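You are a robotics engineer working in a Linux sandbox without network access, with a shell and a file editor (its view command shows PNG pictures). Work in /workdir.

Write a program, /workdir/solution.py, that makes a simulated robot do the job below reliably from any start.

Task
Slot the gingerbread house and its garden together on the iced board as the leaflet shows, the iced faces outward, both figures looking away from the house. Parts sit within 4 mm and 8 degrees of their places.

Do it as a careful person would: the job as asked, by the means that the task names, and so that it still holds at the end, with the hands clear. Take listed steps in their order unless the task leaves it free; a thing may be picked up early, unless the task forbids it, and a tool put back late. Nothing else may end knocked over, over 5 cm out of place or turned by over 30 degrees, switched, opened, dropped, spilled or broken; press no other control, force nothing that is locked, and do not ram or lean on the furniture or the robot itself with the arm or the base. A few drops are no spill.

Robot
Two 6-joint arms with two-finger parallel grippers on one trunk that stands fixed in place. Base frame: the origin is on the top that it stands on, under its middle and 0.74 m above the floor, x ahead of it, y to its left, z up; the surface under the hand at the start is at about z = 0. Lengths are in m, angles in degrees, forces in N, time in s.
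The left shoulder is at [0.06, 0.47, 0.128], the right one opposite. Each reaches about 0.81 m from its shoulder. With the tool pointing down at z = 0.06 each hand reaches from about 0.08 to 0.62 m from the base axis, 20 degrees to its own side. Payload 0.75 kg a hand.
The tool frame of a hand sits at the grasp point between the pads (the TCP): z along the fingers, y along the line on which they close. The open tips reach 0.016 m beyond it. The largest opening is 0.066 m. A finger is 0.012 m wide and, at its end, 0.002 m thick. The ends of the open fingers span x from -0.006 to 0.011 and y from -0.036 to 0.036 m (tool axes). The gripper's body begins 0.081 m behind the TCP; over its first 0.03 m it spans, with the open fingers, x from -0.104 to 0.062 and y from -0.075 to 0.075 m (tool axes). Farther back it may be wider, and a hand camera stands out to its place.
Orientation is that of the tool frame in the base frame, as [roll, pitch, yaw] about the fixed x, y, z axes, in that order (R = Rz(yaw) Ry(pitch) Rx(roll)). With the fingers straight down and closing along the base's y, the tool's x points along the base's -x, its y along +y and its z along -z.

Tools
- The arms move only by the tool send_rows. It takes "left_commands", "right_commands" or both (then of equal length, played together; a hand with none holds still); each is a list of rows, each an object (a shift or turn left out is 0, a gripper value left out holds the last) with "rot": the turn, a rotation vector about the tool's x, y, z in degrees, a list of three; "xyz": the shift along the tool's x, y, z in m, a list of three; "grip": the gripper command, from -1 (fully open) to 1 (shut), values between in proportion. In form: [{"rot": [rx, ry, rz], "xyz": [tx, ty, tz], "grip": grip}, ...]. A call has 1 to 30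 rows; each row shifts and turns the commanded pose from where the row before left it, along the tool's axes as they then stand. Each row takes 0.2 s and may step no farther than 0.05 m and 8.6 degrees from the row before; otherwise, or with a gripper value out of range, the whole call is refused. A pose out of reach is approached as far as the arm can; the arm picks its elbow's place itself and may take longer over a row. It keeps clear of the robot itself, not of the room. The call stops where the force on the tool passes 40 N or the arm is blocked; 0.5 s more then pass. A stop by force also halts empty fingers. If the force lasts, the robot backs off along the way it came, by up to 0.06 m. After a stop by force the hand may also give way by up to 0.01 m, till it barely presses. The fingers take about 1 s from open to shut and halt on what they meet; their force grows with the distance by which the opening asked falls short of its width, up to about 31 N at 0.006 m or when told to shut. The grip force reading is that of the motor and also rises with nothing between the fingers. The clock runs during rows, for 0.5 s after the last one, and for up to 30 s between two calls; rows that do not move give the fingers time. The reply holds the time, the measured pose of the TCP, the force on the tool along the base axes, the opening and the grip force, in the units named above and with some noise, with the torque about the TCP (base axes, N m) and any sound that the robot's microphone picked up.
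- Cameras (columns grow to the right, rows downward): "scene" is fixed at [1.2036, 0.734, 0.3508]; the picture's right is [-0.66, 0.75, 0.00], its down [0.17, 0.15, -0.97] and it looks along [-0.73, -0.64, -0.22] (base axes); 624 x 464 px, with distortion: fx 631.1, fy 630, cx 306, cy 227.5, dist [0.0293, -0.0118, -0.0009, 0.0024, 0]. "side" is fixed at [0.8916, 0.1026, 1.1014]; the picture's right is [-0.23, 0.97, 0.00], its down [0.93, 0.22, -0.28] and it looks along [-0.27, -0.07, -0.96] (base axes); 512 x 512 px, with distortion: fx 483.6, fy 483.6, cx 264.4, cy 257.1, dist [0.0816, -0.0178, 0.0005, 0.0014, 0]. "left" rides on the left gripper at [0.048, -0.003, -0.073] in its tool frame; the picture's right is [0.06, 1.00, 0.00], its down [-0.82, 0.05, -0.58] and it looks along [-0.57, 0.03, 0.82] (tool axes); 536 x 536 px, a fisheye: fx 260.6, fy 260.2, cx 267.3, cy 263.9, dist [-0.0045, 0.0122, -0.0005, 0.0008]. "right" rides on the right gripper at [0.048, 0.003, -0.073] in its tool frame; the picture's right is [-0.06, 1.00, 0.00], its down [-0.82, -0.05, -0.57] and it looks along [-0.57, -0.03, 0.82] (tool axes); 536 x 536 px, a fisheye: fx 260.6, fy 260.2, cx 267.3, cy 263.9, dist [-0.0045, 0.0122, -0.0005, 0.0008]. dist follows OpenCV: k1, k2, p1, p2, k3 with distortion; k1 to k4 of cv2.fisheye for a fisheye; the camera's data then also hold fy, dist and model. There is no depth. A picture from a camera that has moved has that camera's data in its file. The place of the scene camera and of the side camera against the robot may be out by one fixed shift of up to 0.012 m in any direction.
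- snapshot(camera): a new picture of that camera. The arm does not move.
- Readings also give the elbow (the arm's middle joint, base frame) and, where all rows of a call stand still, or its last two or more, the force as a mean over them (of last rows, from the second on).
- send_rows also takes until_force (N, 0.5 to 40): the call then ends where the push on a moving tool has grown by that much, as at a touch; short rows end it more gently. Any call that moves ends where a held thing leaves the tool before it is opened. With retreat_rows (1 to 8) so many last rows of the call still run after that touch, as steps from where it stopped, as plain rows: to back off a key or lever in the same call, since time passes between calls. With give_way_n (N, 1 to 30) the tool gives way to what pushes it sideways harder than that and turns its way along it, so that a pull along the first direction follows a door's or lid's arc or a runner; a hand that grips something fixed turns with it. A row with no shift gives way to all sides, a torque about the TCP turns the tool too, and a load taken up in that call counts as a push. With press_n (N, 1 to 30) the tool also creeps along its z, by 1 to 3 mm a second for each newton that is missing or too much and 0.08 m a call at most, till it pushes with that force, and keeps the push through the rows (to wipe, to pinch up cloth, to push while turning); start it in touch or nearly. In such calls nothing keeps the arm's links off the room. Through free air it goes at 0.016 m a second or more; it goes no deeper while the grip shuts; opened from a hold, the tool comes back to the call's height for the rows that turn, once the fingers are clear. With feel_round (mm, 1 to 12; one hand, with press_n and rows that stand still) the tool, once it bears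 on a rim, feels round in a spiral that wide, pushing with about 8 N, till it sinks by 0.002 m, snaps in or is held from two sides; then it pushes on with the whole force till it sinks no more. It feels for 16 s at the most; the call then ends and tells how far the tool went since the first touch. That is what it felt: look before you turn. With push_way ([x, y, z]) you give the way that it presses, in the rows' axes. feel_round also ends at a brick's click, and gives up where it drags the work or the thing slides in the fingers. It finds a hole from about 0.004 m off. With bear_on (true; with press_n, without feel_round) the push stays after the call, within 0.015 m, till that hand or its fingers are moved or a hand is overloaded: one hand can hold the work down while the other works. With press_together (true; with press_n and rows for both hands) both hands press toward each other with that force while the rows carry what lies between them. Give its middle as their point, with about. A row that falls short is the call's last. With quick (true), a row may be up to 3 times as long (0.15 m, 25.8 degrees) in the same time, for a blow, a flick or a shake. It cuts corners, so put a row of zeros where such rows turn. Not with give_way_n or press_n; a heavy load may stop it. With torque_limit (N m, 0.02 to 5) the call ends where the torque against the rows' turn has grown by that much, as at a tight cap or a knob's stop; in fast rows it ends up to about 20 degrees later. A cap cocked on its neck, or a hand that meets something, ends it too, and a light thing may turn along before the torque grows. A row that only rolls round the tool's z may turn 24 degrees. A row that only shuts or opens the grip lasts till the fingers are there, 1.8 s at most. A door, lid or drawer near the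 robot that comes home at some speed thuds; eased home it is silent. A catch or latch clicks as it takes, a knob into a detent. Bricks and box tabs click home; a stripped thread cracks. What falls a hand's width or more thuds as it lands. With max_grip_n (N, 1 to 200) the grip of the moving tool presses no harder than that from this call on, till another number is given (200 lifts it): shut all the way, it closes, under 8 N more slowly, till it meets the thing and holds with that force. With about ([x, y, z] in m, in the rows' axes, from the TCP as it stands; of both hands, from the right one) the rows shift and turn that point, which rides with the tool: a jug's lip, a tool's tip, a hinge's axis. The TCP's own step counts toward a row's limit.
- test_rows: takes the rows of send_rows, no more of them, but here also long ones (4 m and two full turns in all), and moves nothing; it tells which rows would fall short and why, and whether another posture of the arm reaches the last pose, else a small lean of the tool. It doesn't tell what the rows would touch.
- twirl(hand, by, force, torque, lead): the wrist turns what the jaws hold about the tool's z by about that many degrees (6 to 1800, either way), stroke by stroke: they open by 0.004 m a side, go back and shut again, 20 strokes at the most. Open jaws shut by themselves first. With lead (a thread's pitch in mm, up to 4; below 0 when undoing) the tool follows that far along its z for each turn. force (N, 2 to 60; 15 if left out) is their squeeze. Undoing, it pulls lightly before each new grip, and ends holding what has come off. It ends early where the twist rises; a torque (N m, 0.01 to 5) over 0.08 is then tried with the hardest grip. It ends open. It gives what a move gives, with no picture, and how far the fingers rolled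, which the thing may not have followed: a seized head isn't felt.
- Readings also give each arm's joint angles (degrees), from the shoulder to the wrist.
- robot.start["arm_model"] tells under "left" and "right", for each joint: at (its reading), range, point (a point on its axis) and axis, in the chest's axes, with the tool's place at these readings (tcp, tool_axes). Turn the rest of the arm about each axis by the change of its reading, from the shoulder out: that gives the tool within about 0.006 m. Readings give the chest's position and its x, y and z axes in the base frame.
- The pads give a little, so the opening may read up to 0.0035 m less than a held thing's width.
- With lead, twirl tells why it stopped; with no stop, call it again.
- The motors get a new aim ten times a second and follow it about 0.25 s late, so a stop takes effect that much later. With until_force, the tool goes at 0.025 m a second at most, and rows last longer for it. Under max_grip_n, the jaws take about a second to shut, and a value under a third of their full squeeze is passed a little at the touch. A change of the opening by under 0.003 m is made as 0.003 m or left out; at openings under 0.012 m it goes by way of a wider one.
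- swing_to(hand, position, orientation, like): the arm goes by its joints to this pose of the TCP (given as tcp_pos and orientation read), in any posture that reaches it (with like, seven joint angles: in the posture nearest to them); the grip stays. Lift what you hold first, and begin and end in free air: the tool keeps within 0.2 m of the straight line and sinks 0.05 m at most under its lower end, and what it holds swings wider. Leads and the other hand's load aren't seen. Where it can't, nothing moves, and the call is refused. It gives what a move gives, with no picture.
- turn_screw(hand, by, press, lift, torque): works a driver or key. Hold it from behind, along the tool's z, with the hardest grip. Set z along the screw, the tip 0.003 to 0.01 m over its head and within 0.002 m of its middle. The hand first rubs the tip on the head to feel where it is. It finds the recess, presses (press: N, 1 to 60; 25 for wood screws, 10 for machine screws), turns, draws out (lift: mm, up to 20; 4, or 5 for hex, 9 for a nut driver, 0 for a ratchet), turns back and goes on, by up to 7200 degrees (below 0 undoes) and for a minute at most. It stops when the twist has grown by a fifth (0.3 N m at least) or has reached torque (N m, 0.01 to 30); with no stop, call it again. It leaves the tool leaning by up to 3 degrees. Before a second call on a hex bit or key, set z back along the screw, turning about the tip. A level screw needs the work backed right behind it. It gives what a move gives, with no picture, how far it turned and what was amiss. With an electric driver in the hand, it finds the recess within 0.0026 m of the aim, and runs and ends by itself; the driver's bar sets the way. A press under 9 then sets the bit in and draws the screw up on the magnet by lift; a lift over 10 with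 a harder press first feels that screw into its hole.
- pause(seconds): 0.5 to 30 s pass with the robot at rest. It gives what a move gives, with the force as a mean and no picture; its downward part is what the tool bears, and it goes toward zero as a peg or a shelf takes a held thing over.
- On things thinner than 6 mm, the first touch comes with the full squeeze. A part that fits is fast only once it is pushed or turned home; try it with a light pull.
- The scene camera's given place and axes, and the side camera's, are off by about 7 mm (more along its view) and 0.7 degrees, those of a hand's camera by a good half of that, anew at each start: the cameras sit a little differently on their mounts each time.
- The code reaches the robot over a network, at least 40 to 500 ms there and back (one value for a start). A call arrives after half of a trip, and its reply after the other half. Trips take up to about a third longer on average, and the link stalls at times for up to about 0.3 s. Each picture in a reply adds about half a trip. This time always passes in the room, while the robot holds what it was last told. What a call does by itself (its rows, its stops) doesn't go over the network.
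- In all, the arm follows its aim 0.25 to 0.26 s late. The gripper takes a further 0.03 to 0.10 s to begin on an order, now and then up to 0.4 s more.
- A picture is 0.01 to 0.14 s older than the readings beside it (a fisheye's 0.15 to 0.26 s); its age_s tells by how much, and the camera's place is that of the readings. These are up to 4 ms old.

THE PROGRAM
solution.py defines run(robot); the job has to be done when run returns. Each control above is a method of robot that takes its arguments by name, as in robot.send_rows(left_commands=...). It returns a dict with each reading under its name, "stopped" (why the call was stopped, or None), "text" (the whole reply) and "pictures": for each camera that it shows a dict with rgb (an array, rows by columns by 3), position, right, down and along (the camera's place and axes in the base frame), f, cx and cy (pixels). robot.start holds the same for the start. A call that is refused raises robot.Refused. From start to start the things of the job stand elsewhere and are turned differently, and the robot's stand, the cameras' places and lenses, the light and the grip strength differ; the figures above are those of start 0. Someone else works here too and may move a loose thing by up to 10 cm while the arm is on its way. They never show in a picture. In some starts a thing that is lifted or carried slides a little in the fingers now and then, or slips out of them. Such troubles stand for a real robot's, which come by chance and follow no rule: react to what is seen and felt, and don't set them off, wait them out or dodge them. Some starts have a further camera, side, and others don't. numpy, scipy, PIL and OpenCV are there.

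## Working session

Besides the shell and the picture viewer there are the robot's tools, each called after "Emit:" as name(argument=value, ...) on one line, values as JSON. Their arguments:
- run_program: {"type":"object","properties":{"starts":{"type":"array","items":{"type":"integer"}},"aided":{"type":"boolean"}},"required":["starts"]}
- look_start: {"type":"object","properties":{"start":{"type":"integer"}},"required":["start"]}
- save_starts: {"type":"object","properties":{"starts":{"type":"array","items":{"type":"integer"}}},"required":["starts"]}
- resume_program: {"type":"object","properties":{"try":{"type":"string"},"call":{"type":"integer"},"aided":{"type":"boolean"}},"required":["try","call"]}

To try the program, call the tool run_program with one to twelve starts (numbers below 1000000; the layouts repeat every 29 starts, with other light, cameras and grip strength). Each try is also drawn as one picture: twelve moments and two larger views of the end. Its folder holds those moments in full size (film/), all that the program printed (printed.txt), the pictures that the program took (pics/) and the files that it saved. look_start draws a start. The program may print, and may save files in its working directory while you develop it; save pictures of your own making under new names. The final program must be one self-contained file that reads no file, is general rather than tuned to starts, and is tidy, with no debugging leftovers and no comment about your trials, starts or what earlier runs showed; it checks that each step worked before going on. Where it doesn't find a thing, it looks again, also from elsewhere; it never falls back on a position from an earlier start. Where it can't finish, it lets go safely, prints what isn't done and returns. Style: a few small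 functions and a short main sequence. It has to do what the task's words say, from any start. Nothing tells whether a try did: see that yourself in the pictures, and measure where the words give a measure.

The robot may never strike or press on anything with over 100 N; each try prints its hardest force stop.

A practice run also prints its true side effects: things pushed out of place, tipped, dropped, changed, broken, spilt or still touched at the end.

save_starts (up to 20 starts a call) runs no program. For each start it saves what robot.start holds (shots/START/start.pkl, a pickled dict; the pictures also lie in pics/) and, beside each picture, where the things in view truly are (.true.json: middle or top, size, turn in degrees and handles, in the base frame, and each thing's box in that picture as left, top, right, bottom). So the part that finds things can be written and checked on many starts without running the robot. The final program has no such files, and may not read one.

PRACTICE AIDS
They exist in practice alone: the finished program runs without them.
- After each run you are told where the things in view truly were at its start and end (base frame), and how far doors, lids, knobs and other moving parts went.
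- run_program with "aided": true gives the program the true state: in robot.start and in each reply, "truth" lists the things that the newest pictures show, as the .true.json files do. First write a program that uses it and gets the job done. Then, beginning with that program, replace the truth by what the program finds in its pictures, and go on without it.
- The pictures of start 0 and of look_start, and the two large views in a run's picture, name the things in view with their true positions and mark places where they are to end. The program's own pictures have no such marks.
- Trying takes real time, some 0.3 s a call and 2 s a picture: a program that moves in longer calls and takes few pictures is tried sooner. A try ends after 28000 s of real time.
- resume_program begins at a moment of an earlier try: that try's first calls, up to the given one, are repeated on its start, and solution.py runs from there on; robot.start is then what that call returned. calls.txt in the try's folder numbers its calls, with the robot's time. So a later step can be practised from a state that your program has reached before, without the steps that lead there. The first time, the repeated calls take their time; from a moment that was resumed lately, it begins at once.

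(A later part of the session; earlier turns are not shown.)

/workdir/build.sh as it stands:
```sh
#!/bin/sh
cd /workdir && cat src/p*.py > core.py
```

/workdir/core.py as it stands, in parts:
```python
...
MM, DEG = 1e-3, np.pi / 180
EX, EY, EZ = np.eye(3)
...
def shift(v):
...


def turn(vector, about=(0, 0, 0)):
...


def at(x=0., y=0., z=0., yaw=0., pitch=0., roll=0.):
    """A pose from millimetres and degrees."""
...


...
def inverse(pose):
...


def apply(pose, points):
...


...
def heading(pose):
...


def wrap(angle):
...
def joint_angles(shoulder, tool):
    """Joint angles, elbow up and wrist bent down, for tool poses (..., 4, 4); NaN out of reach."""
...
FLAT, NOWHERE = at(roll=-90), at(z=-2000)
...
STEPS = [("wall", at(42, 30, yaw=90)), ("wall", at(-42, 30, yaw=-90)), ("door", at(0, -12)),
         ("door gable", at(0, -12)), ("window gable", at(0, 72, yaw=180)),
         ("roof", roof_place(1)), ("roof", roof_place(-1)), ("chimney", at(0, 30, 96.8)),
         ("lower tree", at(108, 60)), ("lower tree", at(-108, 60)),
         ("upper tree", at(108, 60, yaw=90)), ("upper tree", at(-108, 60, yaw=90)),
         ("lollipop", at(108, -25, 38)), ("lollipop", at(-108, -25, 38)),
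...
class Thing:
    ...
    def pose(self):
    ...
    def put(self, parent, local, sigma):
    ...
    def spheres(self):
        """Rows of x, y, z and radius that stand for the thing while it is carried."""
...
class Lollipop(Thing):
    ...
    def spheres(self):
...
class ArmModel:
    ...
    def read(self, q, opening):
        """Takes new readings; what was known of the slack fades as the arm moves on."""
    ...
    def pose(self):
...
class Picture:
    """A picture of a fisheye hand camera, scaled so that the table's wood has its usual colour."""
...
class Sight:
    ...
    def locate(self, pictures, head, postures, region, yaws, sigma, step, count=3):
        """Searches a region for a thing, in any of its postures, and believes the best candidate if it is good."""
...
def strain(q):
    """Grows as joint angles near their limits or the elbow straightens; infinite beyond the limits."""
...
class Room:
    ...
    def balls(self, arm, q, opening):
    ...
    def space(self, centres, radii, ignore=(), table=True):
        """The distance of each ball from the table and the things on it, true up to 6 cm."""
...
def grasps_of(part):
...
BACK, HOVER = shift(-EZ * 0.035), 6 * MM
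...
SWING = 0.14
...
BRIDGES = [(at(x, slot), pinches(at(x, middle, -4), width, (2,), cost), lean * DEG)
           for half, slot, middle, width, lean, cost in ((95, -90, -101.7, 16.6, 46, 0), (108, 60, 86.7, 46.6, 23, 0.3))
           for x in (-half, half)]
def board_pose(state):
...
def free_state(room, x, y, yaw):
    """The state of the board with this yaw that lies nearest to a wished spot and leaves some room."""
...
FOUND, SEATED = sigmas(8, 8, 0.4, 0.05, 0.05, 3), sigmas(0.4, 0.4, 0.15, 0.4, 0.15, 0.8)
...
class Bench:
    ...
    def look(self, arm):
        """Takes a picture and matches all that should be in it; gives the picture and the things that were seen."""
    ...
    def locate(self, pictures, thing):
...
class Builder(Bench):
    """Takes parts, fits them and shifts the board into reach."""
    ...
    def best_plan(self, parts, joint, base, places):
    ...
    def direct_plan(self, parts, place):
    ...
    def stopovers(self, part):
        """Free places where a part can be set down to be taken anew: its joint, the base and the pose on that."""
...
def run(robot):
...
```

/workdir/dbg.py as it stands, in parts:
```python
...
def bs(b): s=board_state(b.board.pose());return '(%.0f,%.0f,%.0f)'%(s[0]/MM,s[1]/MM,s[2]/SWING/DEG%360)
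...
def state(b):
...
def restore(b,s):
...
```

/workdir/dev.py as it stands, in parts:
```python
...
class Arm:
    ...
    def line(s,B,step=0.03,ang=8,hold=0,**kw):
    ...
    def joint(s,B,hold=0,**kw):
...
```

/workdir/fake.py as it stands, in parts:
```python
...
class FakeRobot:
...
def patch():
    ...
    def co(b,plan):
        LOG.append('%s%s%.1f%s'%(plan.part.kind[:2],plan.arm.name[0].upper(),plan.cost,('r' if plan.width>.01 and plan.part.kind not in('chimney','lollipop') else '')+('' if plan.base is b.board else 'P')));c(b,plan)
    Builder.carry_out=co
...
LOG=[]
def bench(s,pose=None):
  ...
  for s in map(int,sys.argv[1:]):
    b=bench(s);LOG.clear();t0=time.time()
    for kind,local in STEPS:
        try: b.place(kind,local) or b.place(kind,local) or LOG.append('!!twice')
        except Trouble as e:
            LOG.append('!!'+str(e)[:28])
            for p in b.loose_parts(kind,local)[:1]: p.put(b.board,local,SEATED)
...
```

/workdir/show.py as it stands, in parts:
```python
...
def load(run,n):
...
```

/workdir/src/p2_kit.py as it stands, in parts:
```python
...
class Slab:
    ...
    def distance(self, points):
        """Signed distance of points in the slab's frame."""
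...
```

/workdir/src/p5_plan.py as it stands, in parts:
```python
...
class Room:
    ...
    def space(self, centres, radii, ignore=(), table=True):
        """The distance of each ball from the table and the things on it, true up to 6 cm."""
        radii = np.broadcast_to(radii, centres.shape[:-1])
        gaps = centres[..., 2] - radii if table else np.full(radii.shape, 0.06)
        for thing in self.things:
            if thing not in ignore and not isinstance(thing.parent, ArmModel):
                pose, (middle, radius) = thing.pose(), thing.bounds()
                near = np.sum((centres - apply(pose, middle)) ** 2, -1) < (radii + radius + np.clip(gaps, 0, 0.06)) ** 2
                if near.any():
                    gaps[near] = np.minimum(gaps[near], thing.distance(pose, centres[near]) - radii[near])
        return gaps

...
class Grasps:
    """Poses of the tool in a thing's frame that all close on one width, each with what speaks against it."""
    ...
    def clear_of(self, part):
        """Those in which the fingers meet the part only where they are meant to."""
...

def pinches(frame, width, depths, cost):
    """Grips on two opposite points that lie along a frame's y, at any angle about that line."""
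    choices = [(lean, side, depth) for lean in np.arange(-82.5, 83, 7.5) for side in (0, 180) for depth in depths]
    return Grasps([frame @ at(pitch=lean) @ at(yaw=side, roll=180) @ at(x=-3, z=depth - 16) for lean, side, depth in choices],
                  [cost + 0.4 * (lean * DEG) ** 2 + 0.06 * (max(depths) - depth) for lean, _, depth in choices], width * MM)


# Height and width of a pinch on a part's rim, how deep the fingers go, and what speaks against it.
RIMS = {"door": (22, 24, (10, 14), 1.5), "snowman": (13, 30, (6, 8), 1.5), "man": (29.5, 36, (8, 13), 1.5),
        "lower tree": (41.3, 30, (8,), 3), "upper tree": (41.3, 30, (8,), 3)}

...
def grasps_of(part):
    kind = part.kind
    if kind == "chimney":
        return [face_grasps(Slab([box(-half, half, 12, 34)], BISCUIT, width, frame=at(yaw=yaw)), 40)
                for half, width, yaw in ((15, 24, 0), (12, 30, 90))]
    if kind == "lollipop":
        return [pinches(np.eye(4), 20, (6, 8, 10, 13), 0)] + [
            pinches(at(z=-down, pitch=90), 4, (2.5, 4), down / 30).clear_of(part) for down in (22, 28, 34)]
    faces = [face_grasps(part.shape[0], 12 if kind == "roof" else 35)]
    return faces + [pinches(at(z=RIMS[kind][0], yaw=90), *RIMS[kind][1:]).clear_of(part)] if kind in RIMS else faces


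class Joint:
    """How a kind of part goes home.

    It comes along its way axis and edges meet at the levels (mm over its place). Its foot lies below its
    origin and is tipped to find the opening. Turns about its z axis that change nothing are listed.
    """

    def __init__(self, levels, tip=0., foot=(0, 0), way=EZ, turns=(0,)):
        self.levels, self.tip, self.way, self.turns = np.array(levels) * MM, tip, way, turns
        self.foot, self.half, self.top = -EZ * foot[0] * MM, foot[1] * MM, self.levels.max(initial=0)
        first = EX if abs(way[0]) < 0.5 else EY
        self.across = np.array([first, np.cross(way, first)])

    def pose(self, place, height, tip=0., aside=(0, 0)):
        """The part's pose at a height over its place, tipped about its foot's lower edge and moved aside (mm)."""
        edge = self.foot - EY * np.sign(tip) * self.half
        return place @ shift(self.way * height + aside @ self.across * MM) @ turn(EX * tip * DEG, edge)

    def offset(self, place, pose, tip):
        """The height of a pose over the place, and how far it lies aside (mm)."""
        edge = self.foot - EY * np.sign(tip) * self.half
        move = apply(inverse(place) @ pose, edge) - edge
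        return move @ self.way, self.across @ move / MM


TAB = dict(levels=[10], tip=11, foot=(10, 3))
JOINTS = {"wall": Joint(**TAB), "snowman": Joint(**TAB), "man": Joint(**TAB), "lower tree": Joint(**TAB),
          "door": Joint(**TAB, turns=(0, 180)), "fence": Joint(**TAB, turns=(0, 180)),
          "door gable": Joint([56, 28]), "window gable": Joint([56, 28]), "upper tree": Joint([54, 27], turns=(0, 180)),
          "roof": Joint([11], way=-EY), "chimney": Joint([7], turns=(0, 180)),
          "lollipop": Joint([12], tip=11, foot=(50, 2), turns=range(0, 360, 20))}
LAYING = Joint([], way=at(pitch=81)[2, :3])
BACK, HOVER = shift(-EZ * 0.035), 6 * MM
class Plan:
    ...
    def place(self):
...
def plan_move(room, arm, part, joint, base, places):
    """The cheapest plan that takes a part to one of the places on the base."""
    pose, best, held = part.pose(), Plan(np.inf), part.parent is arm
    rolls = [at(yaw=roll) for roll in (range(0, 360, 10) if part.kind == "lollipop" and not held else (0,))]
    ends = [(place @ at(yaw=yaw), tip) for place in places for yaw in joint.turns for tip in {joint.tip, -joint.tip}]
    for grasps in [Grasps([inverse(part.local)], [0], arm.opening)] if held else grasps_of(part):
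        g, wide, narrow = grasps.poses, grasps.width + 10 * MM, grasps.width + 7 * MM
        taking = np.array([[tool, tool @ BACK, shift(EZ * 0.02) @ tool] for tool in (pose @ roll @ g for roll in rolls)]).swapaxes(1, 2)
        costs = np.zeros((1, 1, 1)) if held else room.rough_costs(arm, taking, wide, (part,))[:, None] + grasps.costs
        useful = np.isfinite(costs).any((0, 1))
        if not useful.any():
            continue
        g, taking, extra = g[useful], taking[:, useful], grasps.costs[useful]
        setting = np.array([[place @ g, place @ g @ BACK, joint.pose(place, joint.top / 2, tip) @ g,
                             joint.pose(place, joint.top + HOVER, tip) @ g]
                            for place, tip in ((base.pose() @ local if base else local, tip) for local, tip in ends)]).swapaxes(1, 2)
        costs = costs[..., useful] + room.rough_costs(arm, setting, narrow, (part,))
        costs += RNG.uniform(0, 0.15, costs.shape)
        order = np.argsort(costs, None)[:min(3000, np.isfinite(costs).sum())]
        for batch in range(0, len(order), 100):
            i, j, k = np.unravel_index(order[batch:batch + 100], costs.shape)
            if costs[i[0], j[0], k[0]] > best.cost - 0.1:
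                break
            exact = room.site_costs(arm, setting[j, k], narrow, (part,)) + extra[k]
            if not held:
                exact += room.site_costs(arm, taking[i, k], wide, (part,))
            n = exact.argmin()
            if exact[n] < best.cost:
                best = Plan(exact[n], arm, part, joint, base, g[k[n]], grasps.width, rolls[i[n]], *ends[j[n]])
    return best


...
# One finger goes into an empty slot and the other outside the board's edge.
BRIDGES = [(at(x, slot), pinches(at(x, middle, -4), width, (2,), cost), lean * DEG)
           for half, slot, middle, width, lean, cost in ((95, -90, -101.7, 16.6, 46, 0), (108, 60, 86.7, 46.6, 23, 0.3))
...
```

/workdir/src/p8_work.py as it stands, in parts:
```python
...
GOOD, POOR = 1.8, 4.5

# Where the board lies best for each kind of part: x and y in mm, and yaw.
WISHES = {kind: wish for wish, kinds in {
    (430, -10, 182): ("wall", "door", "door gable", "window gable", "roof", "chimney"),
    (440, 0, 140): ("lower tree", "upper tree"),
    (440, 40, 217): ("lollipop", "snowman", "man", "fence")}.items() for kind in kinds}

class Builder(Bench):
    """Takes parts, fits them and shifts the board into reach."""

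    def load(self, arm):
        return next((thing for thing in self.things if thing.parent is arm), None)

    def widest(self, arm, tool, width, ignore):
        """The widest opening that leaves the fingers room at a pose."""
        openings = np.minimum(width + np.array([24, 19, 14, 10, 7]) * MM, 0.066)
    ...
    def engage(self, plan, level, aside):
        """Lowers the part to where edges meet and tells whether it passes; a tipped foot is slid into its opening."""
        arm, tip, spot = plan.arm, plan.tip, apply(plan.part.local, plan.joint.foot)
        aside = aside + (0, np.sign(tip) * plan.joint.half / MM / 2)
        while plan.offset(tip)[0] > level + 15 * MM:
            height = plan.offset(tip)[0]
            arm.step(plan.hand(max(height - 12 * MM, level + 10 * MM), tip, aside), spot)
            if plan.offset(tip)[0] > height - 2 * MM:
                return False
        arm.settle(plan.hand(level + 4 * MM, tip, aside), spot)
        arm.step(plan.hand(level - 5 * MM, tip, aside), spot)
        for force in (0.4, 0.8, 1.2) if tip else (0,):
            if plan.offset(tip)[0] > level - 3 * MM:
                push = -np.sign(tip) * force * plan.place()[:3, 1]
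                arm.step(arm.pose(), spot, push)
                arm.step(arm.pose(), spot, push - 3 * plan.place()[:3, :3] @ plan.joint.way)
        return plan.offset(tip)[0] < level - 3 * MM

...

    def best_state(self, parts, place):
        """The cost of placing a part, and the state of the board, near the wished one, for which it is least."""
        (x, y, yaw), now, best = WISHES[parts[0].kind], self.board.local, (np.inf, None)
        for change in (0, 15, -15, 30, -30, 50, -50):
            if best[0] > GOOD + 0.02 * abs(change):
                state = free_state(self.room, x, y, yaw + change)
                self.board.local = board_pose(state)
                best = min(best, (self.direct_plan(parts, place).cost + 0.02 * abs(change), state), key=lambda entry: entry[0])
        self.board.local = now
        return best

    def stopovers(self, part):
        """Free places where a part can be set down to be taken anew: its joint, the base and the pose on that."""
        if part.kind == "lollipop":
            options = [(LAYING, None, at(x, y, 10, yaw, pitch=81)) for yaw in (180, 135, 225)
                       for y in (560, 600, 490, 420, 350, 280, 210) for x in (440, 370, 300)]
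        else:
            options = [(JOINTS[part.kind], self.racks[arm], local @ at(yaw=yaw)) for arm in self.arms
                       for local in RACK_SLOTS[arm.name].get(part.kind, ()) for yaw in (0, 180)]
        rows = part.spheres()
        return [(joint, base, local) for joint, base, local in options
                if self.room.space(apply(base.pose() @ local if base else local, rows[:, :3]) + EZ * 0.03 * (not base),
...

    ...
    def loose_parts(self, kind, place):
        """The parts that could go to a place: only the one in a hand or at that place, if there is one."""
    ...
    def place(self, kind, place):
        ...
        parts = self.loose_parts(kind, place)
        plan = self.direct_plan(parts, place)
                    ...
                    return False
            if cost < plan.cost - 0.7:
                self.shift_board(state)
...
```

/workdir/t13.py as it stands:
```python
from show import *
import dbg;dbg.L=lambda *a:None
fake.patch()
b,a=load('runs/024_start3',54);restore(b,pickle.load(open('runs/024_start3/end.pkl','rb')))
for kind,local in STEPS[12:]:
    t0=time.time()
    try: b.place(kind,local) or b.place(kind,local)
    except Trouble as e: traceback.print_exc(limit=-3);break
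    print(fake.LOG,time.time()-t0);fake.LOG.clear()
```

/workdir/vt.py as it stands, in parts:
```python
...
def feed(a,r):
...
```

```bash
cd /workdir && cat > t12.py <<'EOF'
from show import *
import dbg;dbg.L=print
b,a=load('runs/024_start3',54);restore(b,pickle.load(open('runs/024_start3/end.pkl','rb')))
for l in b.lollipops:
  P=l.pose()
  for g in grasps_of(l):
    tools=np.array([[t,t@BACK,shift(EZ*.02)@t] for t in (P@at(yaw=r)@g.poses for r in range(0,360,10))]).swapaxes(1,2)
    q=joint_angles(b.left.shoulder,tools);st=strain(q).max(-1);k=np.argwhere(np.isfinite(st));print('n',len(g.poses),'reach',len(k),end=' ')
    if not len(k): continue
    T=tools[k[:,0],k[:,1]];c,r=b.left.spheres(joint_angles(b.left.shoulder,T),g.width+0.01);gaps=b.room.space(c,r,(l,)).min((1,2));o=np.argsort(-gaps)[:5]
    print(gaps[o]/MM,[int(np.arccos(-g.poses[k[i,1],2,2])/DEG) for i in o],st[k[o,0],k[o,1]])
  so=b.stopovers(l);print(len(so),[round(b.best_plan([l],j,None,[loc]).cost,1) for j,_,loc in so[:8]])
EOF
python t12.py
```

```text
n 184 reach 2710 [-0.2 -0.2 -0.2 -0.2 -0.3] [37, 37, 29, 29, 29] [0. 0. 0. 0. 0.]
n 60 reach 272 [0.7 0.7 0.3 0.2 0.2] [75, 75, 75, 67, 67] [0.9 0.6 0.8 0.1 0.1]
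n 68 reach 319 [2.3 1.9 1.5 1.5 1.3] [75, 90, 90, 90, 90] [0.8 0.5 0.5 0.3 0.3]
n 72 reach 341 [3.1 3.  3.  2.8 2. ] [82, 90, 90, 82, 82] [0.1 0.7 0.5 0.  0.1]
24 [inf, inf, inf, inf, inf, inf, inf, inf]
n 184 reach 2640 [-6.9 -6.9 -8.4 -8.4 -8.4] [82, 82, 82, 82, 82] [0.4 0.4 0.7 0.7 0.4]
n 60 reach 635 [1.3 1.3 1.1 0.8 0.4] [105, 105, 112, 112, 82] [0.1 0.  0.  0.2 0. ]
n 68 reach 738 [1.7 1.6 1.2 1.1 1. ] [90, 90, 97, 97, 82] [0. 0. 0. 0. 0.]
n 72 reach 783 [1.4 1.4 0.9 0.9 0.8] [82, 82, 75, 90, 75] [0. 0. 0. 0. 0.]
24 [inf, inf, inf, inf, inf, inf, inf, inf]
```

```bash
cd /workdir && python - <<'EOF'
p=open('src/p5_plan.py').read()
p=p.replace('''        """The distance of each ball from the table and the things on it, true up to 6 cm."""''','''        """The distance of each ball from the things, true up to 6 cm, and from the table, which may be grazed."""''')
p=p.replace("gaps = centres[..., 2] - radii if table","gaps = centres[..., 2] + 3 * MM - radii if table")
open('src/p5_plan.py','w').write(p)
EOF
./build.sh; python t13.py; OMP_NUM_THREADS=1 python fake.py $(seq 0 2 28) > w/fake1.txt 2>&1 & OMP_NUM_THREADS=1 timeout 560 python /workdir/fake.py $(seq 1 2 27) > /workdir/w/fake2.txt 2>&1; cd /workdir; sort -n w/fake1.txt w/fake2.txt | cut -c1-230
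```

```text
['loL3.2'] 3.483367919921875
0 48s [197] [167] roL2.0 [140] [217] snL2.5 maL1.0P maL1.6r
1 63s [182] [167] roL1.8 [125] !!no way to bring the lollipop snL1.5P maL0.8P [217] maL1.8
2 58s [182] [182] doR3.4 [167] [125] [140] !!no way to bring the lollipop snL1.7rP snL1.6r maL1.6rP [217] maL1.8
3 47s [182] [167] roL2.0 [140] [217] maL2.1
4 52s [128] [182] [212] [140] !!no way to bring the lollipop maL0.5P [217] maL1.5r
5 49s [139] [182] [197] roL2.5 [140] [217] snL1.9 maL0.1P maL1.5r
6 47s [182] doR2.0 [167] roL1.8 [125] !!no way to bring the lollipop [202] maL3.2r
7 47s [170] [182] [167] roL2.0 [125] !!no way to bring the lollipop maL0.3P [217] maL1.8
8 48s [200] [182] [167] roL2.0 [182] [140] [217] [202] snL4.1 maL0.9P maL1.5r
9 45s [182] doR2.6 [167] [125] [140] [202] maL0.1P maL1.5r
10 47s [164] [182] [167] roL2.0 [182] [140] [217] loL1.9 snL1.7rP maL1.6rP maL1.8
11 47s [182] [167] roL2.0 [140] loL1.9 !!no way to bring the lollipop snL1.8 maL0.1P [217] maL1.8
12 53s [146] [182] [167] roL1.8 [125] !!no way to bring the lollipop maL0.1P [217] maL1.8
13 54s [170] [182] doR1.9 [167] roL1.8 [125] !!no way to bring the lollipop snL2.4 maL0.5P [217] maL1.8
14 56s [182] [167] [125] upR1.8 [217] loL2.1 snL4.3 maL0.9P maL1.8
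15 50s [164] [182] [167] [125] upL1.9 [217] maL0.1P
16 51s [151] [212] [140] [217] [202] maL0.2P maL1.5r
17 55s [182] [167] [125] [217] snL1.8rP maL1.6rP
18 52s [182] [167] roL1.8 [125] [217] maL0.3P maL1.8
19 49s [194] [182] [167] roL2.0 [125] !!no way to bring the lollipop maL0.3P [217] maL1.8
20 45s [143] [167] roL2.0 [140] [217] [202] maL0.1P maL1.5r
21 52s [182] doR2.3 [167] [125] upR1.8 [167] loL3.4 !!no way to bring the lollipop snL1.8 maL0.1P maL1.6rTraceback (most recent call last):
  File "/workdir/t13.py", line 7, in <module>
    try: b.place(kind,local) or b.place(kind,local)
         ~~~~~~~^^^^^^^^^^^^
  File "/workdir/core.py", line 1712, in place
    raise Trouble(f"no way to bring the {kind} to its place")
core.Trouble: no way to bring the lollipop to its place
```

```bash
cd /workdir; pgrep -fa fake.py; sort -n w/fake1.txt w/fake2.txt | tail -7 | cut -c1-200; cat > t14.py <<'EOF'
from show import *
import dbg;dbg.L=lambda *a:None
fake.patch()
b,a=load('runs/024_start3',54);restore(b,pickle.load(open('runs/024_start3/end.pkl','rb')))
l=b.lollipops[0];l.local=at(400,560,10,180,pitch=81);b.lollipops[1].local=at(300,600,10,180,pitch=81)
for k in (12,13):
    for yaw in (110,140,170,200,217,235,250,270):
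        o=''
        for y in (0,40,80):
            st=free_state(b.room,440,y,yaw);b.board.local=board_pose(st);p=b.direct_plan([l],STEPS[k][1]);o+=' (%.0f,%.0f) %.1f'%(st[0]*1e3,st[1]*1e3,p.cost)+('' if p.arm is None else ' w%.0f l%.0f'%(p.width*1e3,np.arccos(-p.grasp[2,2])/DEG))
        print(k,yaw,o)
EOF
python t14.py
```

```text
19 49s [194] [182] [167] roL2.0 [125] !!no way to bring the lollipop maL0.3P [217] maL1.8
20 45s [143] [167] roL2.0 [140] [217] [202] maL0.1P maL1.5r
21 52s [182] doR2.3 [167] [125] upR1.8 [167] loL3.4 !!no way to bring the lollipop snL1.8 maL0.1P maL1.6r
22 48s [182] [167] roL2.0 [217] loL2.7 snL1.8 maL3.2
24 53s [151] [182] [167] roL2.0 [182] [125] upR1.8 [217] snL4.3 maL1.6rP maL1.8
26 51s [182] [167] roL1.9 [140] loL2.0 !!no way to bring the lollipop snL1.8 [202] maL1.9r
28 53s [182] [167] roL2.0 [140] !!no way to bring the lollipop snL2.7 maL0.7P [232]
12 110  (440,0) 1.3 w20 l60 (440,40) 1.3 w20 l60 (440,65) 1.3 w20 l60
12 140  (455,0) 1.1 w4 l68 (455,40) 1.3 w20 l60 (460,70) 1.3 w20 l60
12 170  (440,0) 1.2 w20 l60 (440,40) 1.2 w4 l68 (440,80) 1.3 w20 l60
12 200  (450,0) 2.8 w4 l52 (450,40) 2.3 w4 l52 (450,75) 2.2 w4 l52
12 217  (455,5) 5.2 w4 l52 (455,45) 3.0 w20 l45 (455,60) 3.0 w20 l45
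12 235  (450,5) 2.3 w20 l45 (450,40) 2.4 w20 l45 (450,65) 2.2 w20 l45
12 250  (440,0) inf (440,40) 2.3 w20 l45 (440,75) 2.2 w20 l45
12 270  (440,0) inf (440,40) inf (440,80) 2.4 w20 l45
13 110  (440,0) inf (440,40) inf (440,65) inf
13 140  (455,0) inf (455,40) inf (460,70) inf
13 170  (440,0) 1.3 w4 l68 (440,40) 1.4 w20 l60 (440,80) 1.3 w20 l60
13 200  (450,0) 1.2 w4 l68 (450,40) 1.3 w20 l60 (450,75) 1.3 w20 l60
13 217  (455,5) 1.3 w20 l60 (455,45) 1.3 w20 l60 (455,60) 1.4 w20 l60
13 235  (450,5) 1.3 w20 l60 (450,40) 1.3 w20 l60 (450,65) 1.3 w20 l60
13 250  (440,0) 1.3 w20 l60 (440,40) 1.3 w20 l60 (440,75) 1.3 w20 l60
13 270  (440,0) 1.3 w20 l60 (440,40) 1.3 w20 l60 (440,80) 1.3 w20 l60
```

```bash
cd /workdir && sed -i 's/pinches(at(z=-down, pitch=90)/pinches(at(z=-down, pitch=-90)/' src/p5_plan.py && ./build.sh && python t13.py; sed -i "s/plan.part.kind not in('chimney','lollipop') else '')/plan.part.kind not in('chimney','lollipop') or plan.width<.0045 else '')/" fake.py; cat > fk.sh <<'EOF'
#!/bin/sh
cd /workdir; export OMP_NUM_THREADS=1 OPENBLAS_NUM_THREADS=1
echo "$@" | tr ' ' '\n' | xargs -P2 -n1 python fake.py > w/fake.txt 2>&1; sort -n w/fake.txt | cut -c1-200
EOF
chmod +x fk.sh; ./fk.sh 1 2 4 6 7 11 12 13 19 21 26 28
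```

```text
['loL3.2'] 3.6849310398101807
['loL1.6P', '[217]', 'loL1.1'] 5.0237135887146
['snL1.5'] 2.973458766937256
['maL1.5'] 1.2593040466308594
['feL0.0'] 2.821474313735962
['feL0.0'] 1.4287779331207275
1 64s [182] [167] roL1.8 [125] !!no way to bring the lollipop snL1.5P maL0.8P [217] maL1.8
2 60s [182] [182] doR3.4 [167] [125] [140] !!no way to bring the lollipop snL1.7rP snL1.6r maL1.6rP [217] maL1.8
4 54s [128] [182] [212] [140] !!no way to bring the lollipop maL0.5P [217] maL1.5r
6 50s [182] doR2.0 [167] roL1.8 [125] !!no way to bring the lollipop [202] maL3.2r
7 47s [170] [182] [167] roL2.0 [125] loL1.7r !!no way to bring the lollipop maL0.3P [217] maL1.8
11 51s [182] [167] roL2.0 [140] loL1.9r !!no way to bring the lollipop snL1.8 maL0.1P [217] maL1.8
12 50s [146] [182] [167] roL1.8 [125] !!no way to bring the lollipop maL0.1P [217] maL1.8
13 51s [170] [182] doR1.9 [167] roL1.8 [125] loL1.1r !!no way to bring the lollipop snL2.4 maL0.5P [217] maL1.8
19 50s [194] [182] [167] roL2.0 [125] loL1.4r loL1.6rP [217] maL0.3P maL1.8
21 55s [182] doR2.3 [167] [125] upR1.8 [167] loL3.4r loL2.4rP loL1.6r snL1.8 maL0.1P maL1.6r
26 57s [182] [167] roL1.9 [140] loL2.0r loL2.1rP [217] maL2.4
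28 52s [182] [167] roL2.0 [140] !!no way to bring the lollipop snL2.7 maL0.7P [232]
```

```bash
cd /workdir && cat > t15.py <<'EOF'
from show import *
import dbg;dbg.L=lambda *a:None
import glob
W={}
for d in sorted(glob.glob('runs/012_start*')):
    s=int(d.split('start')[1]);log=pickle.load(open(d+'/log.pkl','rb'));b=Builder(fake.FakeRobot(s));pics=[]
    if s==1: print([ (e[0],type(e[1]),len(e)) for e in log[:4]], list(log[1][1].keys())[:4] if isinstance(log[1][1],dict) else '')
    break
EOF
python t15.py; sed -n 1,25p t5.py | cut -c1-220
```

```text
[('start', <class 'dict'>, 2), ('move', <class 'str'>, 5), ('move', <class 'str'>, 5), ('move', <class 'str'>, 5)] 
from vt import *
WIDE=sigmas(10,10,0.4,0.05,0.05,4);SEAT=sigmas(.3,.3,.15,.3,.1,.6)
ims=[];L=[]
for s in map(int,sys.argv[1:]):
    log=pickle.load(open(f'runs/012_start{s}/log.pkl','rb'));B,A,things,S=setup()
    for h in A: feed(A[h],log[0][1])
    board=Thing(B,'board',None,at(0,0,-900),WIDE);things.append(board);racks={}
    for h in A:
        racks[h]=Thing(B,'rack',None,at(0,0,-900),WIDE);things.append(racks[h])
        things+=[Thing(B,k,racks[h],p,SEAT) for k,p in RACKS[h]]
    leaf=Thing(B,'leaflet',None,at(0,0,-900),WIDE);things.append(leaf)
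    found=set();n=0;out='';pics=[]
    def loc(pics,hd,base,reg,yaws,sig,step,need):
        global last;ok=S.locate(pics,hd,base if type(base)==list else [base],reg,yaws,sig,step);last=round(hd.support,2);return ok
    for e in log[1:]:
        a=A[e[1]]
        if e[0]=='move': feed(a,e[3]);continue
        pic=Picture(a,e[2]);r=racks[a.name];pics.append(pic)
        for hd in (board,racks['left'],racks['right']):
            if hd in found: ok=S.match(pic,S.family(hd))
        if r not in found and loc([pic],r,at(z=20),((.35,.65),sorted((a.side*.15,a.side*.55))),np.arange(60,121,5)*DEG,WIDE,4*MM,.5): found.add(r)
        if board not in found and n%7 in(1,2) and loc([pic],board,at(z=18),((.35,.65),(-.2,.2)),np.arange(0,360,5)*DEG,WIDE,4*MM,.5): found.add(board)
        n+=1
    t=time.time();ok=loc(pics,leaf,at(),((.15,.45),(-.2,.2)),np.arange(60,121,3)*DEG,sigmas(8,8,1,.5,.1,2),8*MM,0.4);P=leaf.pose()
    print(s,'leaf',ok,last,np.round(P[:3,3]*1e3),round(heading(P)/DEG),'%.1fs'%(time.time()-t))
```

```bash
cd /workdir && cat > t15.py <<'EOF'
from show import *
import dbg;dbg.L=lambda *a:None
from vt import feed
import glob
W={}
for d in sorted(glob.glob('runs/012_start*')):
    s=int(d.split('start')[1]);log=pickle.load(open(d+'/log.pkl','rb'));b=Builder(fake.FakeRobot(s));pics=[];n=0
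    for e in log[1:]:
        a=getattr(b,e[1])
        if e[0]=='move': feed(a,e[3]);continue
        a.snapshot=lambda:Picture(a,e[2]);pics.append(b.look(a)[0])
        for t in (b.racks[a],b.board)[:1+(n%7>0)]:
            if t.local is NOWHERE: b.locate(pics[-1:],t)
        n+=1
    b.locate(pics,b.leaflet);o=''
    for l in b.lollipops:
        b.locate([p for p in pics if p.arm is b.left],l);R=b.racks[b.left];P=l.pose();pts=apply(P,np.array([[0,0,0],[0,0,-.028],[0,0,-.05]]))
        o+=' | %s in rack %s gaps %s'%(np.round(P[:3,3]/MM),np.round(apply(inverse(R.pose()),P[:3,3])/MM)[:2],np.round(R.distance(R.pose(),pts)/MM))
    print(s,o,'leaf %.0f'%(b.leaflet.pose()[0,3]/MM));W[s]=state(b)
pickle.dump(W,open('w/worlds.pkl','wb'))
EOF
python t15.py
```

```text
1  | [677. 226.   9.] in rack [-102. -185.] gaps [45. 20.  1.] | [528. 489.   9.] in rack [126.  14.] gaps [16.  8. 21.] leaf 300
13  | [346. 405.   8.] in rack [ 28. 179.] gaps [39. 32. 27.] | [639. 518.   9.] in rack [ 151. -110.] gaps [41. 19.  1.] leaf 270
15  | [340. 397.   9.] in rack [ 30. 173.] gaps [33. 15.  2.] | [470. 470.  57.] in rack [80. 33.] gaps [37. 10. -8.] leaf 284
18  | [346. 455.   9.] in rack [ 71. 177.] gaps [37. 26. 18.] | [434. 519.   9.] in rack [123.  82.] gaps [13.  7.  2.] leaf 294
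2  | [345. 459.   9.] in rack [ 43. 214.] gaps [74. 64. 56.] | [671. 489.   8.] in rack [ 128. -102.] gaps [18. 10.  4.] leaf 260
22  | [301. 418.   9.] in rack [100. 154.] gaps [14.  9.  5.] | [356. 398.  57.] in rack [83. 99.] gaps [37.  9. -7.] leaf 272
3  | [613. 463.   9.] in rack [ 124. -145.] gaps [17. 20. 31.] | [293. 277.   9.] in rack [-100.  150.] gaps [10. 17. 37.] leaf 270
4  | [614. 399.   9.] in rack [122. -92.] gaps [12.  7.  7.] | [395. 187.  11.] in rack [-60. 151.] gaps [11.  8.  5.] leaf 275
5  | [558. 188.   9.] in rack [-119.  -46.] gaps [9. 6. 4.] | [344. 222.   8.] in rack [-57. 161.] gaps [21. 11.  5.] leaf 290
7  | [337. 292.   8.] in rack [-62. 187.] gaps [47. 36. 27.] | [667. 433.   8.] in rack [  53. -153.] gaps [13.  1. -2.] leaf 270
```

```bash
cd /workdir && python - <<'EOF'
p=open('src/p5_plan.py').read()
a=p.index('def pinches(');b=p.index('# Height and width of a pinch')
p=p[:a]+'''def pinches(frames, width, depths, cost, leans=np.arange(-82.5, 83, 7.5)):
    """Grips on two opposite points that lie along a frame's y, at any angle about that line."""
    choices = [(frame, lean, side, depth) for frame in frames for lean in leans for side in (0, 180) for depth in depths]
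    poses = [frame @ at(pitch=lean) @ at(yaw=side, roll=180) @ at(x=-3, z=depth - 16) for frame, lean, side, depth in choices]
    return Grasps(poses, [cost + 0.4 * np.arccos(-pose[2, 2]) ** 2 + 0.1 * (max(depths) - depth)
                          for pose, (*_, depth) in zip(poses, choices)], width * MM)


'''+p[b:]
p=p.replace('''        return [pinches(np.eye(4), 20, (6, 8, 10, 13), 0)] + [
            pinches(at(z=-down, pitch=-90), 4, (2.5, 4), down / 30).clear_of(part) for down in (22, 28, 34)]''','''        return [pinches([at(roll=roll) for roll in (0, 20, 35, 47, 57)], 20, (3, 5, 8, 12), 0).clear_of(part),
                pinches([at(z=-down, pitch=-90) for down in (24, 32)], 4, (3,), 1.5, range(-30, 31, 10)).clear_of(part)]''')
p=p.replace("pinches(at(z=RIMS[kind][0], yaw=90),","pinches([at(z=RIMS[kind][0], yaw=90)],").replace("pinches(at(x, middle, -4),","pinches([at(x, middle, -4)],")
a=p.index('class Joint:');b=p.index('TAB = dict')
p=p[:a]+'''class Joint:
    """How a kind of part goes home.

    It comes along the last of its axes, or from above if it has none, and edges meet at the levels (mm over
    its place). Its foot lies below its origin and is tipped to find the opening. Turns about its z axis that
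    change nothing are listed.
    """

    def __init__(self, levels, tip=0., foot=(0, 0), axes=np.eye(3), turns=(0,)):
        self.levels, self.tip, self.own_axes, self.turns = np.array(levels) * MM, tip, axes, turns
        self.foot, self.half, self.top = -EZ * foot[0] * MM, foot[1] * MM, self.levels.max(initial=0)

    def axes(self, place):
        return place[:3, :3] if self.own_axes is None else self.own_axes

    def pose(self, place, height, tip=0., aside=(0, 0)):
        """The part's pose at a height over its place, tipped about its foot's lower edge and moved aside (mm)."""
        edge = self.foot - EY * np.sign(tip) * self.half
        return place @ shift(np.r_[np.multiply(aside, MM), height] @ self.axes(place)) @ turn(EX * tip * DEG, edge)

    def offset(self, place, pose, tip):
        """The height of a pose over the place, and how far it lies aside (mm)."""
        edge = self.foot - EY * np.sign(tip) * self.half
        move = self.axes(place) @ (apply(inverse(place) @ pose, edge) - edge)
        return move[2], move[:2] / MM


'''+p[b:]
p=p.replace("Joint([11], way=-EY)","Joint([11], axes=np.array([EX, EZ, -EY]))").replace("LAYING = Joint([], way=at(pitch=81)[2, :3])","LAYING = Joint([], axes=None, turns=range(0, 360, 20))")
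open('src/p5_plan.py','w').write(p)
p=open('src/p8_work.py').read()
p=p.replace("push - 3 * plan.place()[:3, :3] @ plan.joint.way)","push - 3 * plan.place()[:3, :3] @ plan.joint.own_axes[2])")
open('src/p8_work.py','w').write(p)
p=open('fake.py').read()
p=p.replace("    b=bench(s);LOG.clear();t0=time.time()\n","    b=bench(s);LOG.clear();t0=time.time()\n    W=pickle.load(open('/workdir/w/worlds.pkl','rb'))\n    if s in W:\n        for t,(k,p,l) in zip(b.things,W[s]['things']): t.local=l\n")
p=p.replace("or plan.width<.0045 else '')","or plan.width<.0045 else '')+('d%.0f'%(16-inverse(plan.grasp)[2,3]*1e3)+'b%.0f'%(np.arccos(abs(plan.grasp[2,1]))/DEG)+'r' if plan.width==.02 else '')")
open('fake.py','w').write(p)
EOF
./build.sh; ./fk.sh 1 2 3 4 5 7 13 15 18 22
```

```text
1 169s [182] !!no way to bring the door to  [232] [125] [140] upR1.8 loL1.5d5b90rP loL1.0d5b70r loL6.9rP [217] loL0.8d8b90r snL1.7rP maL0.9P [232]
2 54s [182] [182] doR2.4 [167] [125] loL1.0d5b90r !!no way to bring the lollipop snL1.8rP snL1.8 maL1.6rP [217]
3 50s [182] [167] roL2.0 loL1.2d3b70r [232] loL2.4d3b33r [217]
4 54s [62] [122] [152] [182] [232] doR2.0 [140] loL1.9d3b33r [217] loL2.2d3b33r [202] snL1.8 maL1.0P maL1.6r
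5 65s [85] [158] [182] [232] doR2.7 [125] [140] upR1.8 loL1.6d3b43r !!no way to bring the lollipop maL0.1P [217] maL1.5r
7 61s [170] [182] [197] roL2.2 [140] loL1.2d3b90r !!no way to bring the lollipop snL1.9 maL0.3P [217]
13 52s [170] [182] [167] roL1.9 [125] loL1.1d5b90r [217] loL1.4d3b33r snL2.6 maL0.6P
15 58s [98] [182] roL2.0 [167] [197] [167] [125] [140] loL0.0d12b90r [211] [217] loL1.4d5b70r [167] snL1.8 maL0.1P maL1.6r
18 108s [212] [182] [232] roL2.2 [152] roL2.2 !!no way to bring the chimney  [125] loL1.1d5b70r [162] [168] !!no grip on the board snL0.3P snL2.3r maL0.4P !!no grip on the board !!no grip on the board
22 49s [182] [167] roL2.0 loL0.0d12b90r loL1.8d3b43r [202] maL2.3r
```

```bash
cd /workdir
python - <<'EOF'
p=open('src/p5_plan.py').read()
p=p.replace('''20, (3, 5, 8, 12), 0).clear_of(part),''','''20, (3, 6, 11), 0, range(-140, 141, 10)).clear_of(part),''')
p=p.replace("4, (3,), 1.5, range(-30, 31, 10))","4, (3,), 1.2, range(-60, 31, 10))")
p=p.replace("grasps.poses, grasps.width + 10 * MM, grasps.width + 7 * MM","grasps.poses, grasps.width + 7 * MM")
p=p.replace("g, wide, narrow =","g, opening =").replace("taking, wide,","taking, opening,").replace("k], wide,","k], opening,").replace("setting, narrow,","setting, opening,").replace("k], narrow,","k], opening,")
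p=p.replace('''RIMS = {"door": (22, 24, (10, 14), 1.5), "snowman": (13, 30, (6, 8), 1.5), "man": (29.5, 36, (8, 13), 1.5),
        "lower tree": (41.3, 30, (8,), 3), "upper tree": (41.3, 30, (8,), 3)}''','''RIMS = {"door": (26, 24, (7, 12), 1.5), "snowman": (13, 30, (6, 8), 1.5), "man": (29.5, 36, (8, 13), 1.5),
        "lower tree": (41.3, 30, (8,), 3), "upper tree": (41.3, 30, (8,), 3)}''')
open('src/p5_plan.py','w').write(p)
p=open('src/p8_work.py').read()
a=p.index('    def best_state(');b=p.index('    def stopovers(')
p=p[:a]+'''    def best_state(self, parts, place):
        """The cost of placing a part, and the state of the board, near the wished one, for which it is least."""
        (x, y, yaw), now, best = WISHES[parts[0].kind], self.board.local, (np.inf, None)
        side = np.sign(parts[0].pose()[1, 3])
        for extra, change, nearer in sorted((0.015 * abs(change) + 0.4 * nearer, change, nearer)
                                            for change in range(-90, 91, 15) for nearer in (0, 1)):
            if best[0] > GOOD + extra:
                state = free_state(self.room, x, y + 90 * side * nearer, yaw + change)
                self.board.local = board_pose(state)
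                best = min(best, (self.direct_plan(parts, place).cost + extra, state), key=lambda entry: entry[0])
        self.board.local = now
        return best

'''+p[b:]
open('src/p8_work.py','w').write(p)
EOF
./build.sh; cat > t16.py <<'EOF'
"""feasibility over board state for one step: python t16.py START STEP"""
from fake import *
s,k=map(int,sys.argv[1:3]);patch();b=bench(s)
for t,(_,p,l) in zip(b.things,pickle.load(open('w/worlds.pkl','rb'))[s]['things']): t.local=l
for kind,loc in STEPS[:k]: b.loose_parts(kind,loc)[0].put(b.board,loc,SEATED)
kind,loc=STEPS[k];parts=b.loose_parts(kind,loc)
for y in (-100,0,100):
    o=''
    for yaw in range(90,290,15):
        st=free_state(b.room,400,y,yaw);b.board.local=board_pose(st);p=b.direct_plan(parts,loc);o+=' %d(%.0f,%.0f):%.1f%s'%(yaw,st[0]*1e3,st[1]*1e3,p.cost,'r' if p.width>.01 else '')
    print(o)
EOF
python t16.py 1 2; python t16.py 18 6;python t16.py 18 7
```

```text
 90(425,0):1.6 105(450,20):inf 120(470,30):inf 135(480,25):inf 150(485,15):inf 165(475,-5):inf 180(455,-30):inf 195(475,0):inf 210(485,15):inf 225(485,25):inf 240(475,30):inf 255(455,15):2.7 270(425,0):1.4 285(450,20):inf
 90(425,0):1.6 105(450,20):inf 120(470,30):inf 135(480,25):inf 150(485,15):inf 165(475,0):inf 180(455,0):inf 195(470,5):inf 210(480,25):inf 225(485,25):inf 240(475,30):inf 255(450,25):inf 270(425,0):1.4 285(450,20):inf
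 90(425,95):inf 105(435,80):inf 120(465,70):inf 135(480,65):inf 150(480,90):inf 165(470,90):inf 180(455,100):inf 195(465,85):inf 210(480,65):inf 225(480,70):inf 240(470,70):inf 255(450,100):inf 270(425,95):inf 285(435,80):inf
 90(430,-5):inf 105(450,5):inf 120(475,20):inf 135(485,25):inf 150(490,15):3.1 165(480,-5):inf 180(460,-35):inf 195(475,-15):inf 210(485,10):inf 225(490,20):inf 240(480,25):inf 255(455,15):inf 270(430,-5):inf 285(450,5):inf
 90(430,0):inf 105(450,5):inf 120(470,30):inf 135(485,25):inf 150(485,15):3.1 165(480,0):3.0 180(460,0):3.6 195(475,0):inf 210(485,10):inf 225(485,35):inf 240(480,25):inf 255(455,15):inf 270(430,0):inf 285(450,5):inf
 90(430,100):inf 105(440,115):1.6 120(465,90):1.5 135(480,100):1.5 150(485,100):1.5 165(475,100):1.5 180(455,105):2.4 195(465,110):6.2 210(480,100):1.7 225(480,95):2.4 240(475,100):inf 255(455,100):inf 270(430,100):inf 285(440,115):inf
 90(430,-5):3.7r 105(450,5):2.7r 120(475,20):4.6r 135(485,25):inf 150(490,15):inf 165(480,-5):inf 180(460,-35):inf 195(475,-15):inf 210(485,10):inf 225(490,20):inf 240(480,25):inf 255(455,15):inf 270(430,-5):6.6r 285(450,5):2.6r
 90(430,0):2.8r 105(450,5):2.7r 120(470,30):2.3r 135(485,25):inf 150(485,15):inf 165(480,0):inf 180(460,0):inf 195(475,0):inf 210(485,10):inf 225(485,35):inf 240(480,25):inf 255(455,15):inf 270(430,0):4.8r 285(450,5):2.6r
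 90(430,100):0.4r 105(440,115):0.4r 120(465,90):0.5r 135(480,100):0.5r 150(485,100):0.7r 165(475,100):2.0r 180(455,105):0.7r 195(465,110):0.5r 210(480,100):1.0r 225(480,95):2.2r 240(475,100):3.1r 255(455,100):0.6r 270(430,100):0.4r 285(440,115):0.4r
```

```bash
cd /workdir && python - <<'EOF'
p=open('src/p8_work.py').read()
a=p.index('    def best_state(');b=p.index('    def stopovers(')
p=p[:a]+'''    def best_state(self, parts, place):
        """The cost of placing a part, and the state of the board for which it is least; long turns cost extra."""
        now, side, best = self.board.local, np.sign(parts[0].pose()[1, 3]), (np.inf, None)
        options = [(0.4 * abs(wrap((yaw - WISHED_YAWS[parts[0].kind]) * DEG)) + 0.4 * abs(wrap(yaw * DEG - heading(now)))
                    + 0.3 * (y == 0), y, yaw) for yaw in range(0, 360, 15) for y in (0, 90 * side)]
        for extra, y, yaw in sorted(options)[:32]:
            if best[0] > GOOD + extra - 0.3:
                state = free_state(self.room, 400, y, yaw)
                self.board.local = board_pose(state)
                best = min(best, (self.direct_plan(parts, place).cost + extra, state), key=lambda entry: entry[0])
        self.board.local = now
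        return best

'''+p[b:]
a=p.index("# Where the board lies best");b=p.index("class Builder")
p=p[:a]+'''# The yaw of the board that suits each kind of part and those that follow it.
WISHED_YAWS = {"wall": 180, "door": 180, "door gable": 180, "window gable": 180, "roof": 165, "chimney": 150,
               "lower tree": 135, "upper tree": 135, "lollipop": 195, "snowman": 210, "man": 210, "fence": 210}


'''+p[b:]
p=p.replace("if cost < plan.cost - 0.7:","if cost < plan.cost - 0.3:")
open('src/p8_work.py','w').write(p)
EOF
./build.sh; ./fk.sh 1 2 3 4 5 7 13 15 18 22
```

```text
1 100s [195] [270] doR2.3 [225] [120] [150] !!the right arm's way is barre loL2.3d3b70r loL2.8d3b55rP loL1.3d3b43r snL1.7rP snL1.8 maL0.9P [195] maL1.5r
2 70s [120] [180] doR2.4 [165] [150] [135] !!no free way for the right ar loL0.9d6b90r loL2.3d3b43rP loL1.2d3b43r snL1.8rP snL1.7r maL1.6rP [210]
3 61s [180] [165] [135] loL1.1d3b70r [240] loL2.0d3b33r snL1.8r
4 70s [15] [45] [103] [150] [165] loL1.7d3b33r [195] loL1.9d3b33r snL1.8 maL1.0P maL1.5r
5 72s [84] [120] [195] [165] [150] loL1.4d6b43r [165] loL2.3d3b33r maL0.1P [180] maL1.5r
7 66s [120] [180] [180] [165] [150] loL1.1d3b90r !!no way to bring the lollipop snL1.9 maL0.3P [195]
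13 59s [135] [180] [165] [150] [135] loL1.0d6b90r [165] loL1.3d3b33r [210] snL2.6 maL0.6P
15 59s [97] [120] [180] [180] [165] [165] [120] [135] loL0.0d11b90r [165] loL1.4d3b43r [195] maL0.1P maL1.5r
18 68s [215] [180] [195] [165] [150] [150] [120] loL1.0d6b70r [162] [168] !!no grip on the board !!no grip on the board maL0.4P !!no grip on the board !!no grip on the board
22 50s [255] [210] [165] loL0.0d11b90r loL2.0d3b33r [180] maL2.1r
```

```bash
cd /workdir && cat > t17.py <<'EOF'
"""run fake until first trouble, keep state: python t17.py START"""
from fake import *
import dbg;dbg.L=lambda *a:None
s=int(sys.argv[1]);patch();b=bench(s)
W=pickle.load(open('w/worlds.pkl','rb'))
if s in W:
    for t,(_,p,l) in zip(b.things,W[s]['things']): t.local=l
try:
    for kind,loc in STEPS: b.place(kind,loc) or b.place(kind,loc)
except Trouble as e:
    print(e,kind,dbg.bs(b),' '.join(LOG));fr=[(f.f_code.co_name,f.f_locals) for f,_ in traceback.walk_tb(e.__traceback__) if f.f_code.co_name!='g'];print([n for n,_ in fr])
    v=fr[-1][1]
    if 'tight' in v:
        print(v['tight']/MM,v['places']/MM,v['ends']/DEG);a=v['arm'];c,r=b.room.balls(a,v['ends'],a.opening)
        for t in b.things:
            d=t.distance(t.pose(),c)-r
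            if t.parent is not a and d.min()<5*MM: print(t.kind,d.min(1)/MM,d.argmin(1))
    if 'path' in v: print((v['path']/(MM,MM,SWING*DEG))[:6])
    pickle.dump(dbg.state(b),open(f'w/stuck{s}.pkl','wb'))
EOF
export OMP_NUM_THREADS=1; (python t17.py 1; python t17.py 2) > w/a.txt & python t17.py 18; wait; cat w/a.txt
```

```text
no grip on the board lollipop (495,45,168) waR1.6 [215] [180] waR0.1 doR0.4 doR0.2 wiR0.0 [195] roL0.8 [165] roL1.6 [150] chL1.2 [150] loR1.1 [120] loR0.0 upR1.5 upR1.2 loL1.0d6b70r [162] [168]
['<module>', 'place', 'shift_board', 'stroke', 'stroke', 'plan_stroke']
[[495.   45.  168. ]
 [495.   45.  174. ]
 [495.   45.  180. ]
 [485.   56.3 180. ]
 [475.   67.5 180. ]
 [465.   78.8 180. ]]
the right arm's way is barred upper tree (485,15,150) [195] waR0.1 waR1.3 [270] doR2.3 doR0.2 wiR0.4 roL0.0 [225] roL1.5 chL0.1 loR0.3 [120] loR0.0 [150] upR1.4
['<module>', 'place', 'co', 'carry_out', 'take', 'watch', 'go', 'route']
[[ -7.4 363. ]
 [ 23.2 467.6]] [[ 475.3  -99.2   75.7]
 [ 455.8 -213.    89.1]] [[ 39.1  44.6  50.3   7.4  83.9  98.4]
 [ 18.4  44.   60.9  37.8 103.5 -96.4]]
roof [ -7.4 100.7] [43 50]
wall [  1.5 114.5] [37 44]
window gable [ -0.4 116.4] [55 68]
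no free way for the right arm upper tree (445,45,135) [120] waR0.1 waR0.0 [180] doR2.4 doR0.2 wiR0.0 roL1.3 [165] roL1.6 chL0.1 [150] loR1.2 [135] loR1.6 upR1.2
['<module>', 'place', 'co', 'carry_out', 'take', 'watch', 'go', 'route']
[[ 12.  345.1]
 [ 23.  551.8]] [[ 483.6  -78.4   75.7]
 [ 418.4 -238.1   72.7]] [[ 40.2  54.7  31.3   7.4  94.6  85.7]
 [ 12.5  12.9 127.8  90.4  48.3 -48. ]]
```

```bash
cd /workdir && cat > t18.py <<'EOF'
from fake import *
import dbg
b=bench(18);dbg.restore(b,pickle.load(open('w/stuck18.pkl','rb')));P=b.board.pose()
print([(t.kind,np.round(t.pose()[:3,3]*1e3)) for t in b.things if t.parent is None])
for slot,gr,lean in BRIDGES[:2]:
  for g in gr.poses[[22,23,14,15,30,31]]:
    a=b.left;q=joint_angles(a.shoulder,np.array([P@g,P@g@BACK]));c,r=a.spheres(np.nan_to_num(q),gr.width+.004)
    d={t.kind+str(i):(t.distance(t.pose(),c)-r).min() for i,t in enumerate(b.things) if t is not b.board};k=min(d,key=d.get)
    print(np.round(q[0]/DEG),strain(q),k,'%.1f'%(d[k]/MM))
EOF
python t18.py
```

```text
[('board', array([495.,  45.,  18.])), ('leaflet', array([294., 155.,  -1.])), ('rack', array([531., 408.,  20.])), ('rack', array([ 480., -273.,   20.])), ('lollipop', array([434., 519.,   9.]))]
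[-32.  nan  nan  nan  nan  nan] [inf inf] leaflet1 60.1
[-32.  nan  nan  nan  nan  nan] [inf inf] leaflet1 60.0
[-29.  nan  nan  nan  nan  nan] [inf inf] leaflet1 60.9
[-29.  nan  nan  nan  nan  nan] [inf inf] leaflet1 60.9
[-36.  48.  58.  16.  47. -32.] [0. 0.] roof4 -15.4
[-36.  47.  60.  17.  46. 147.] [0. 0.] roof4 -15.2
[-40.  31.  84.   0.  65. -28.] [0. 0.] leaflet1 -1.1
[-40.  30.  86.  -0.  64. 152.] [0. 0.] leaflet1 -0.7
[-35.  55.  46. -12. 107. -24.] [0.1 inf] leaflet1 -19.4
[-35.  53.  49. -12. 106. 156.] [0.1 inf] leaflet1 -18.2
[-47.  19. 110.  35.  30. -63.] [0. 0.] leaflet1 8.6
[-48.  19. 112.  37.  29. 115.] [0. 0.] leaflet1 5.9
```

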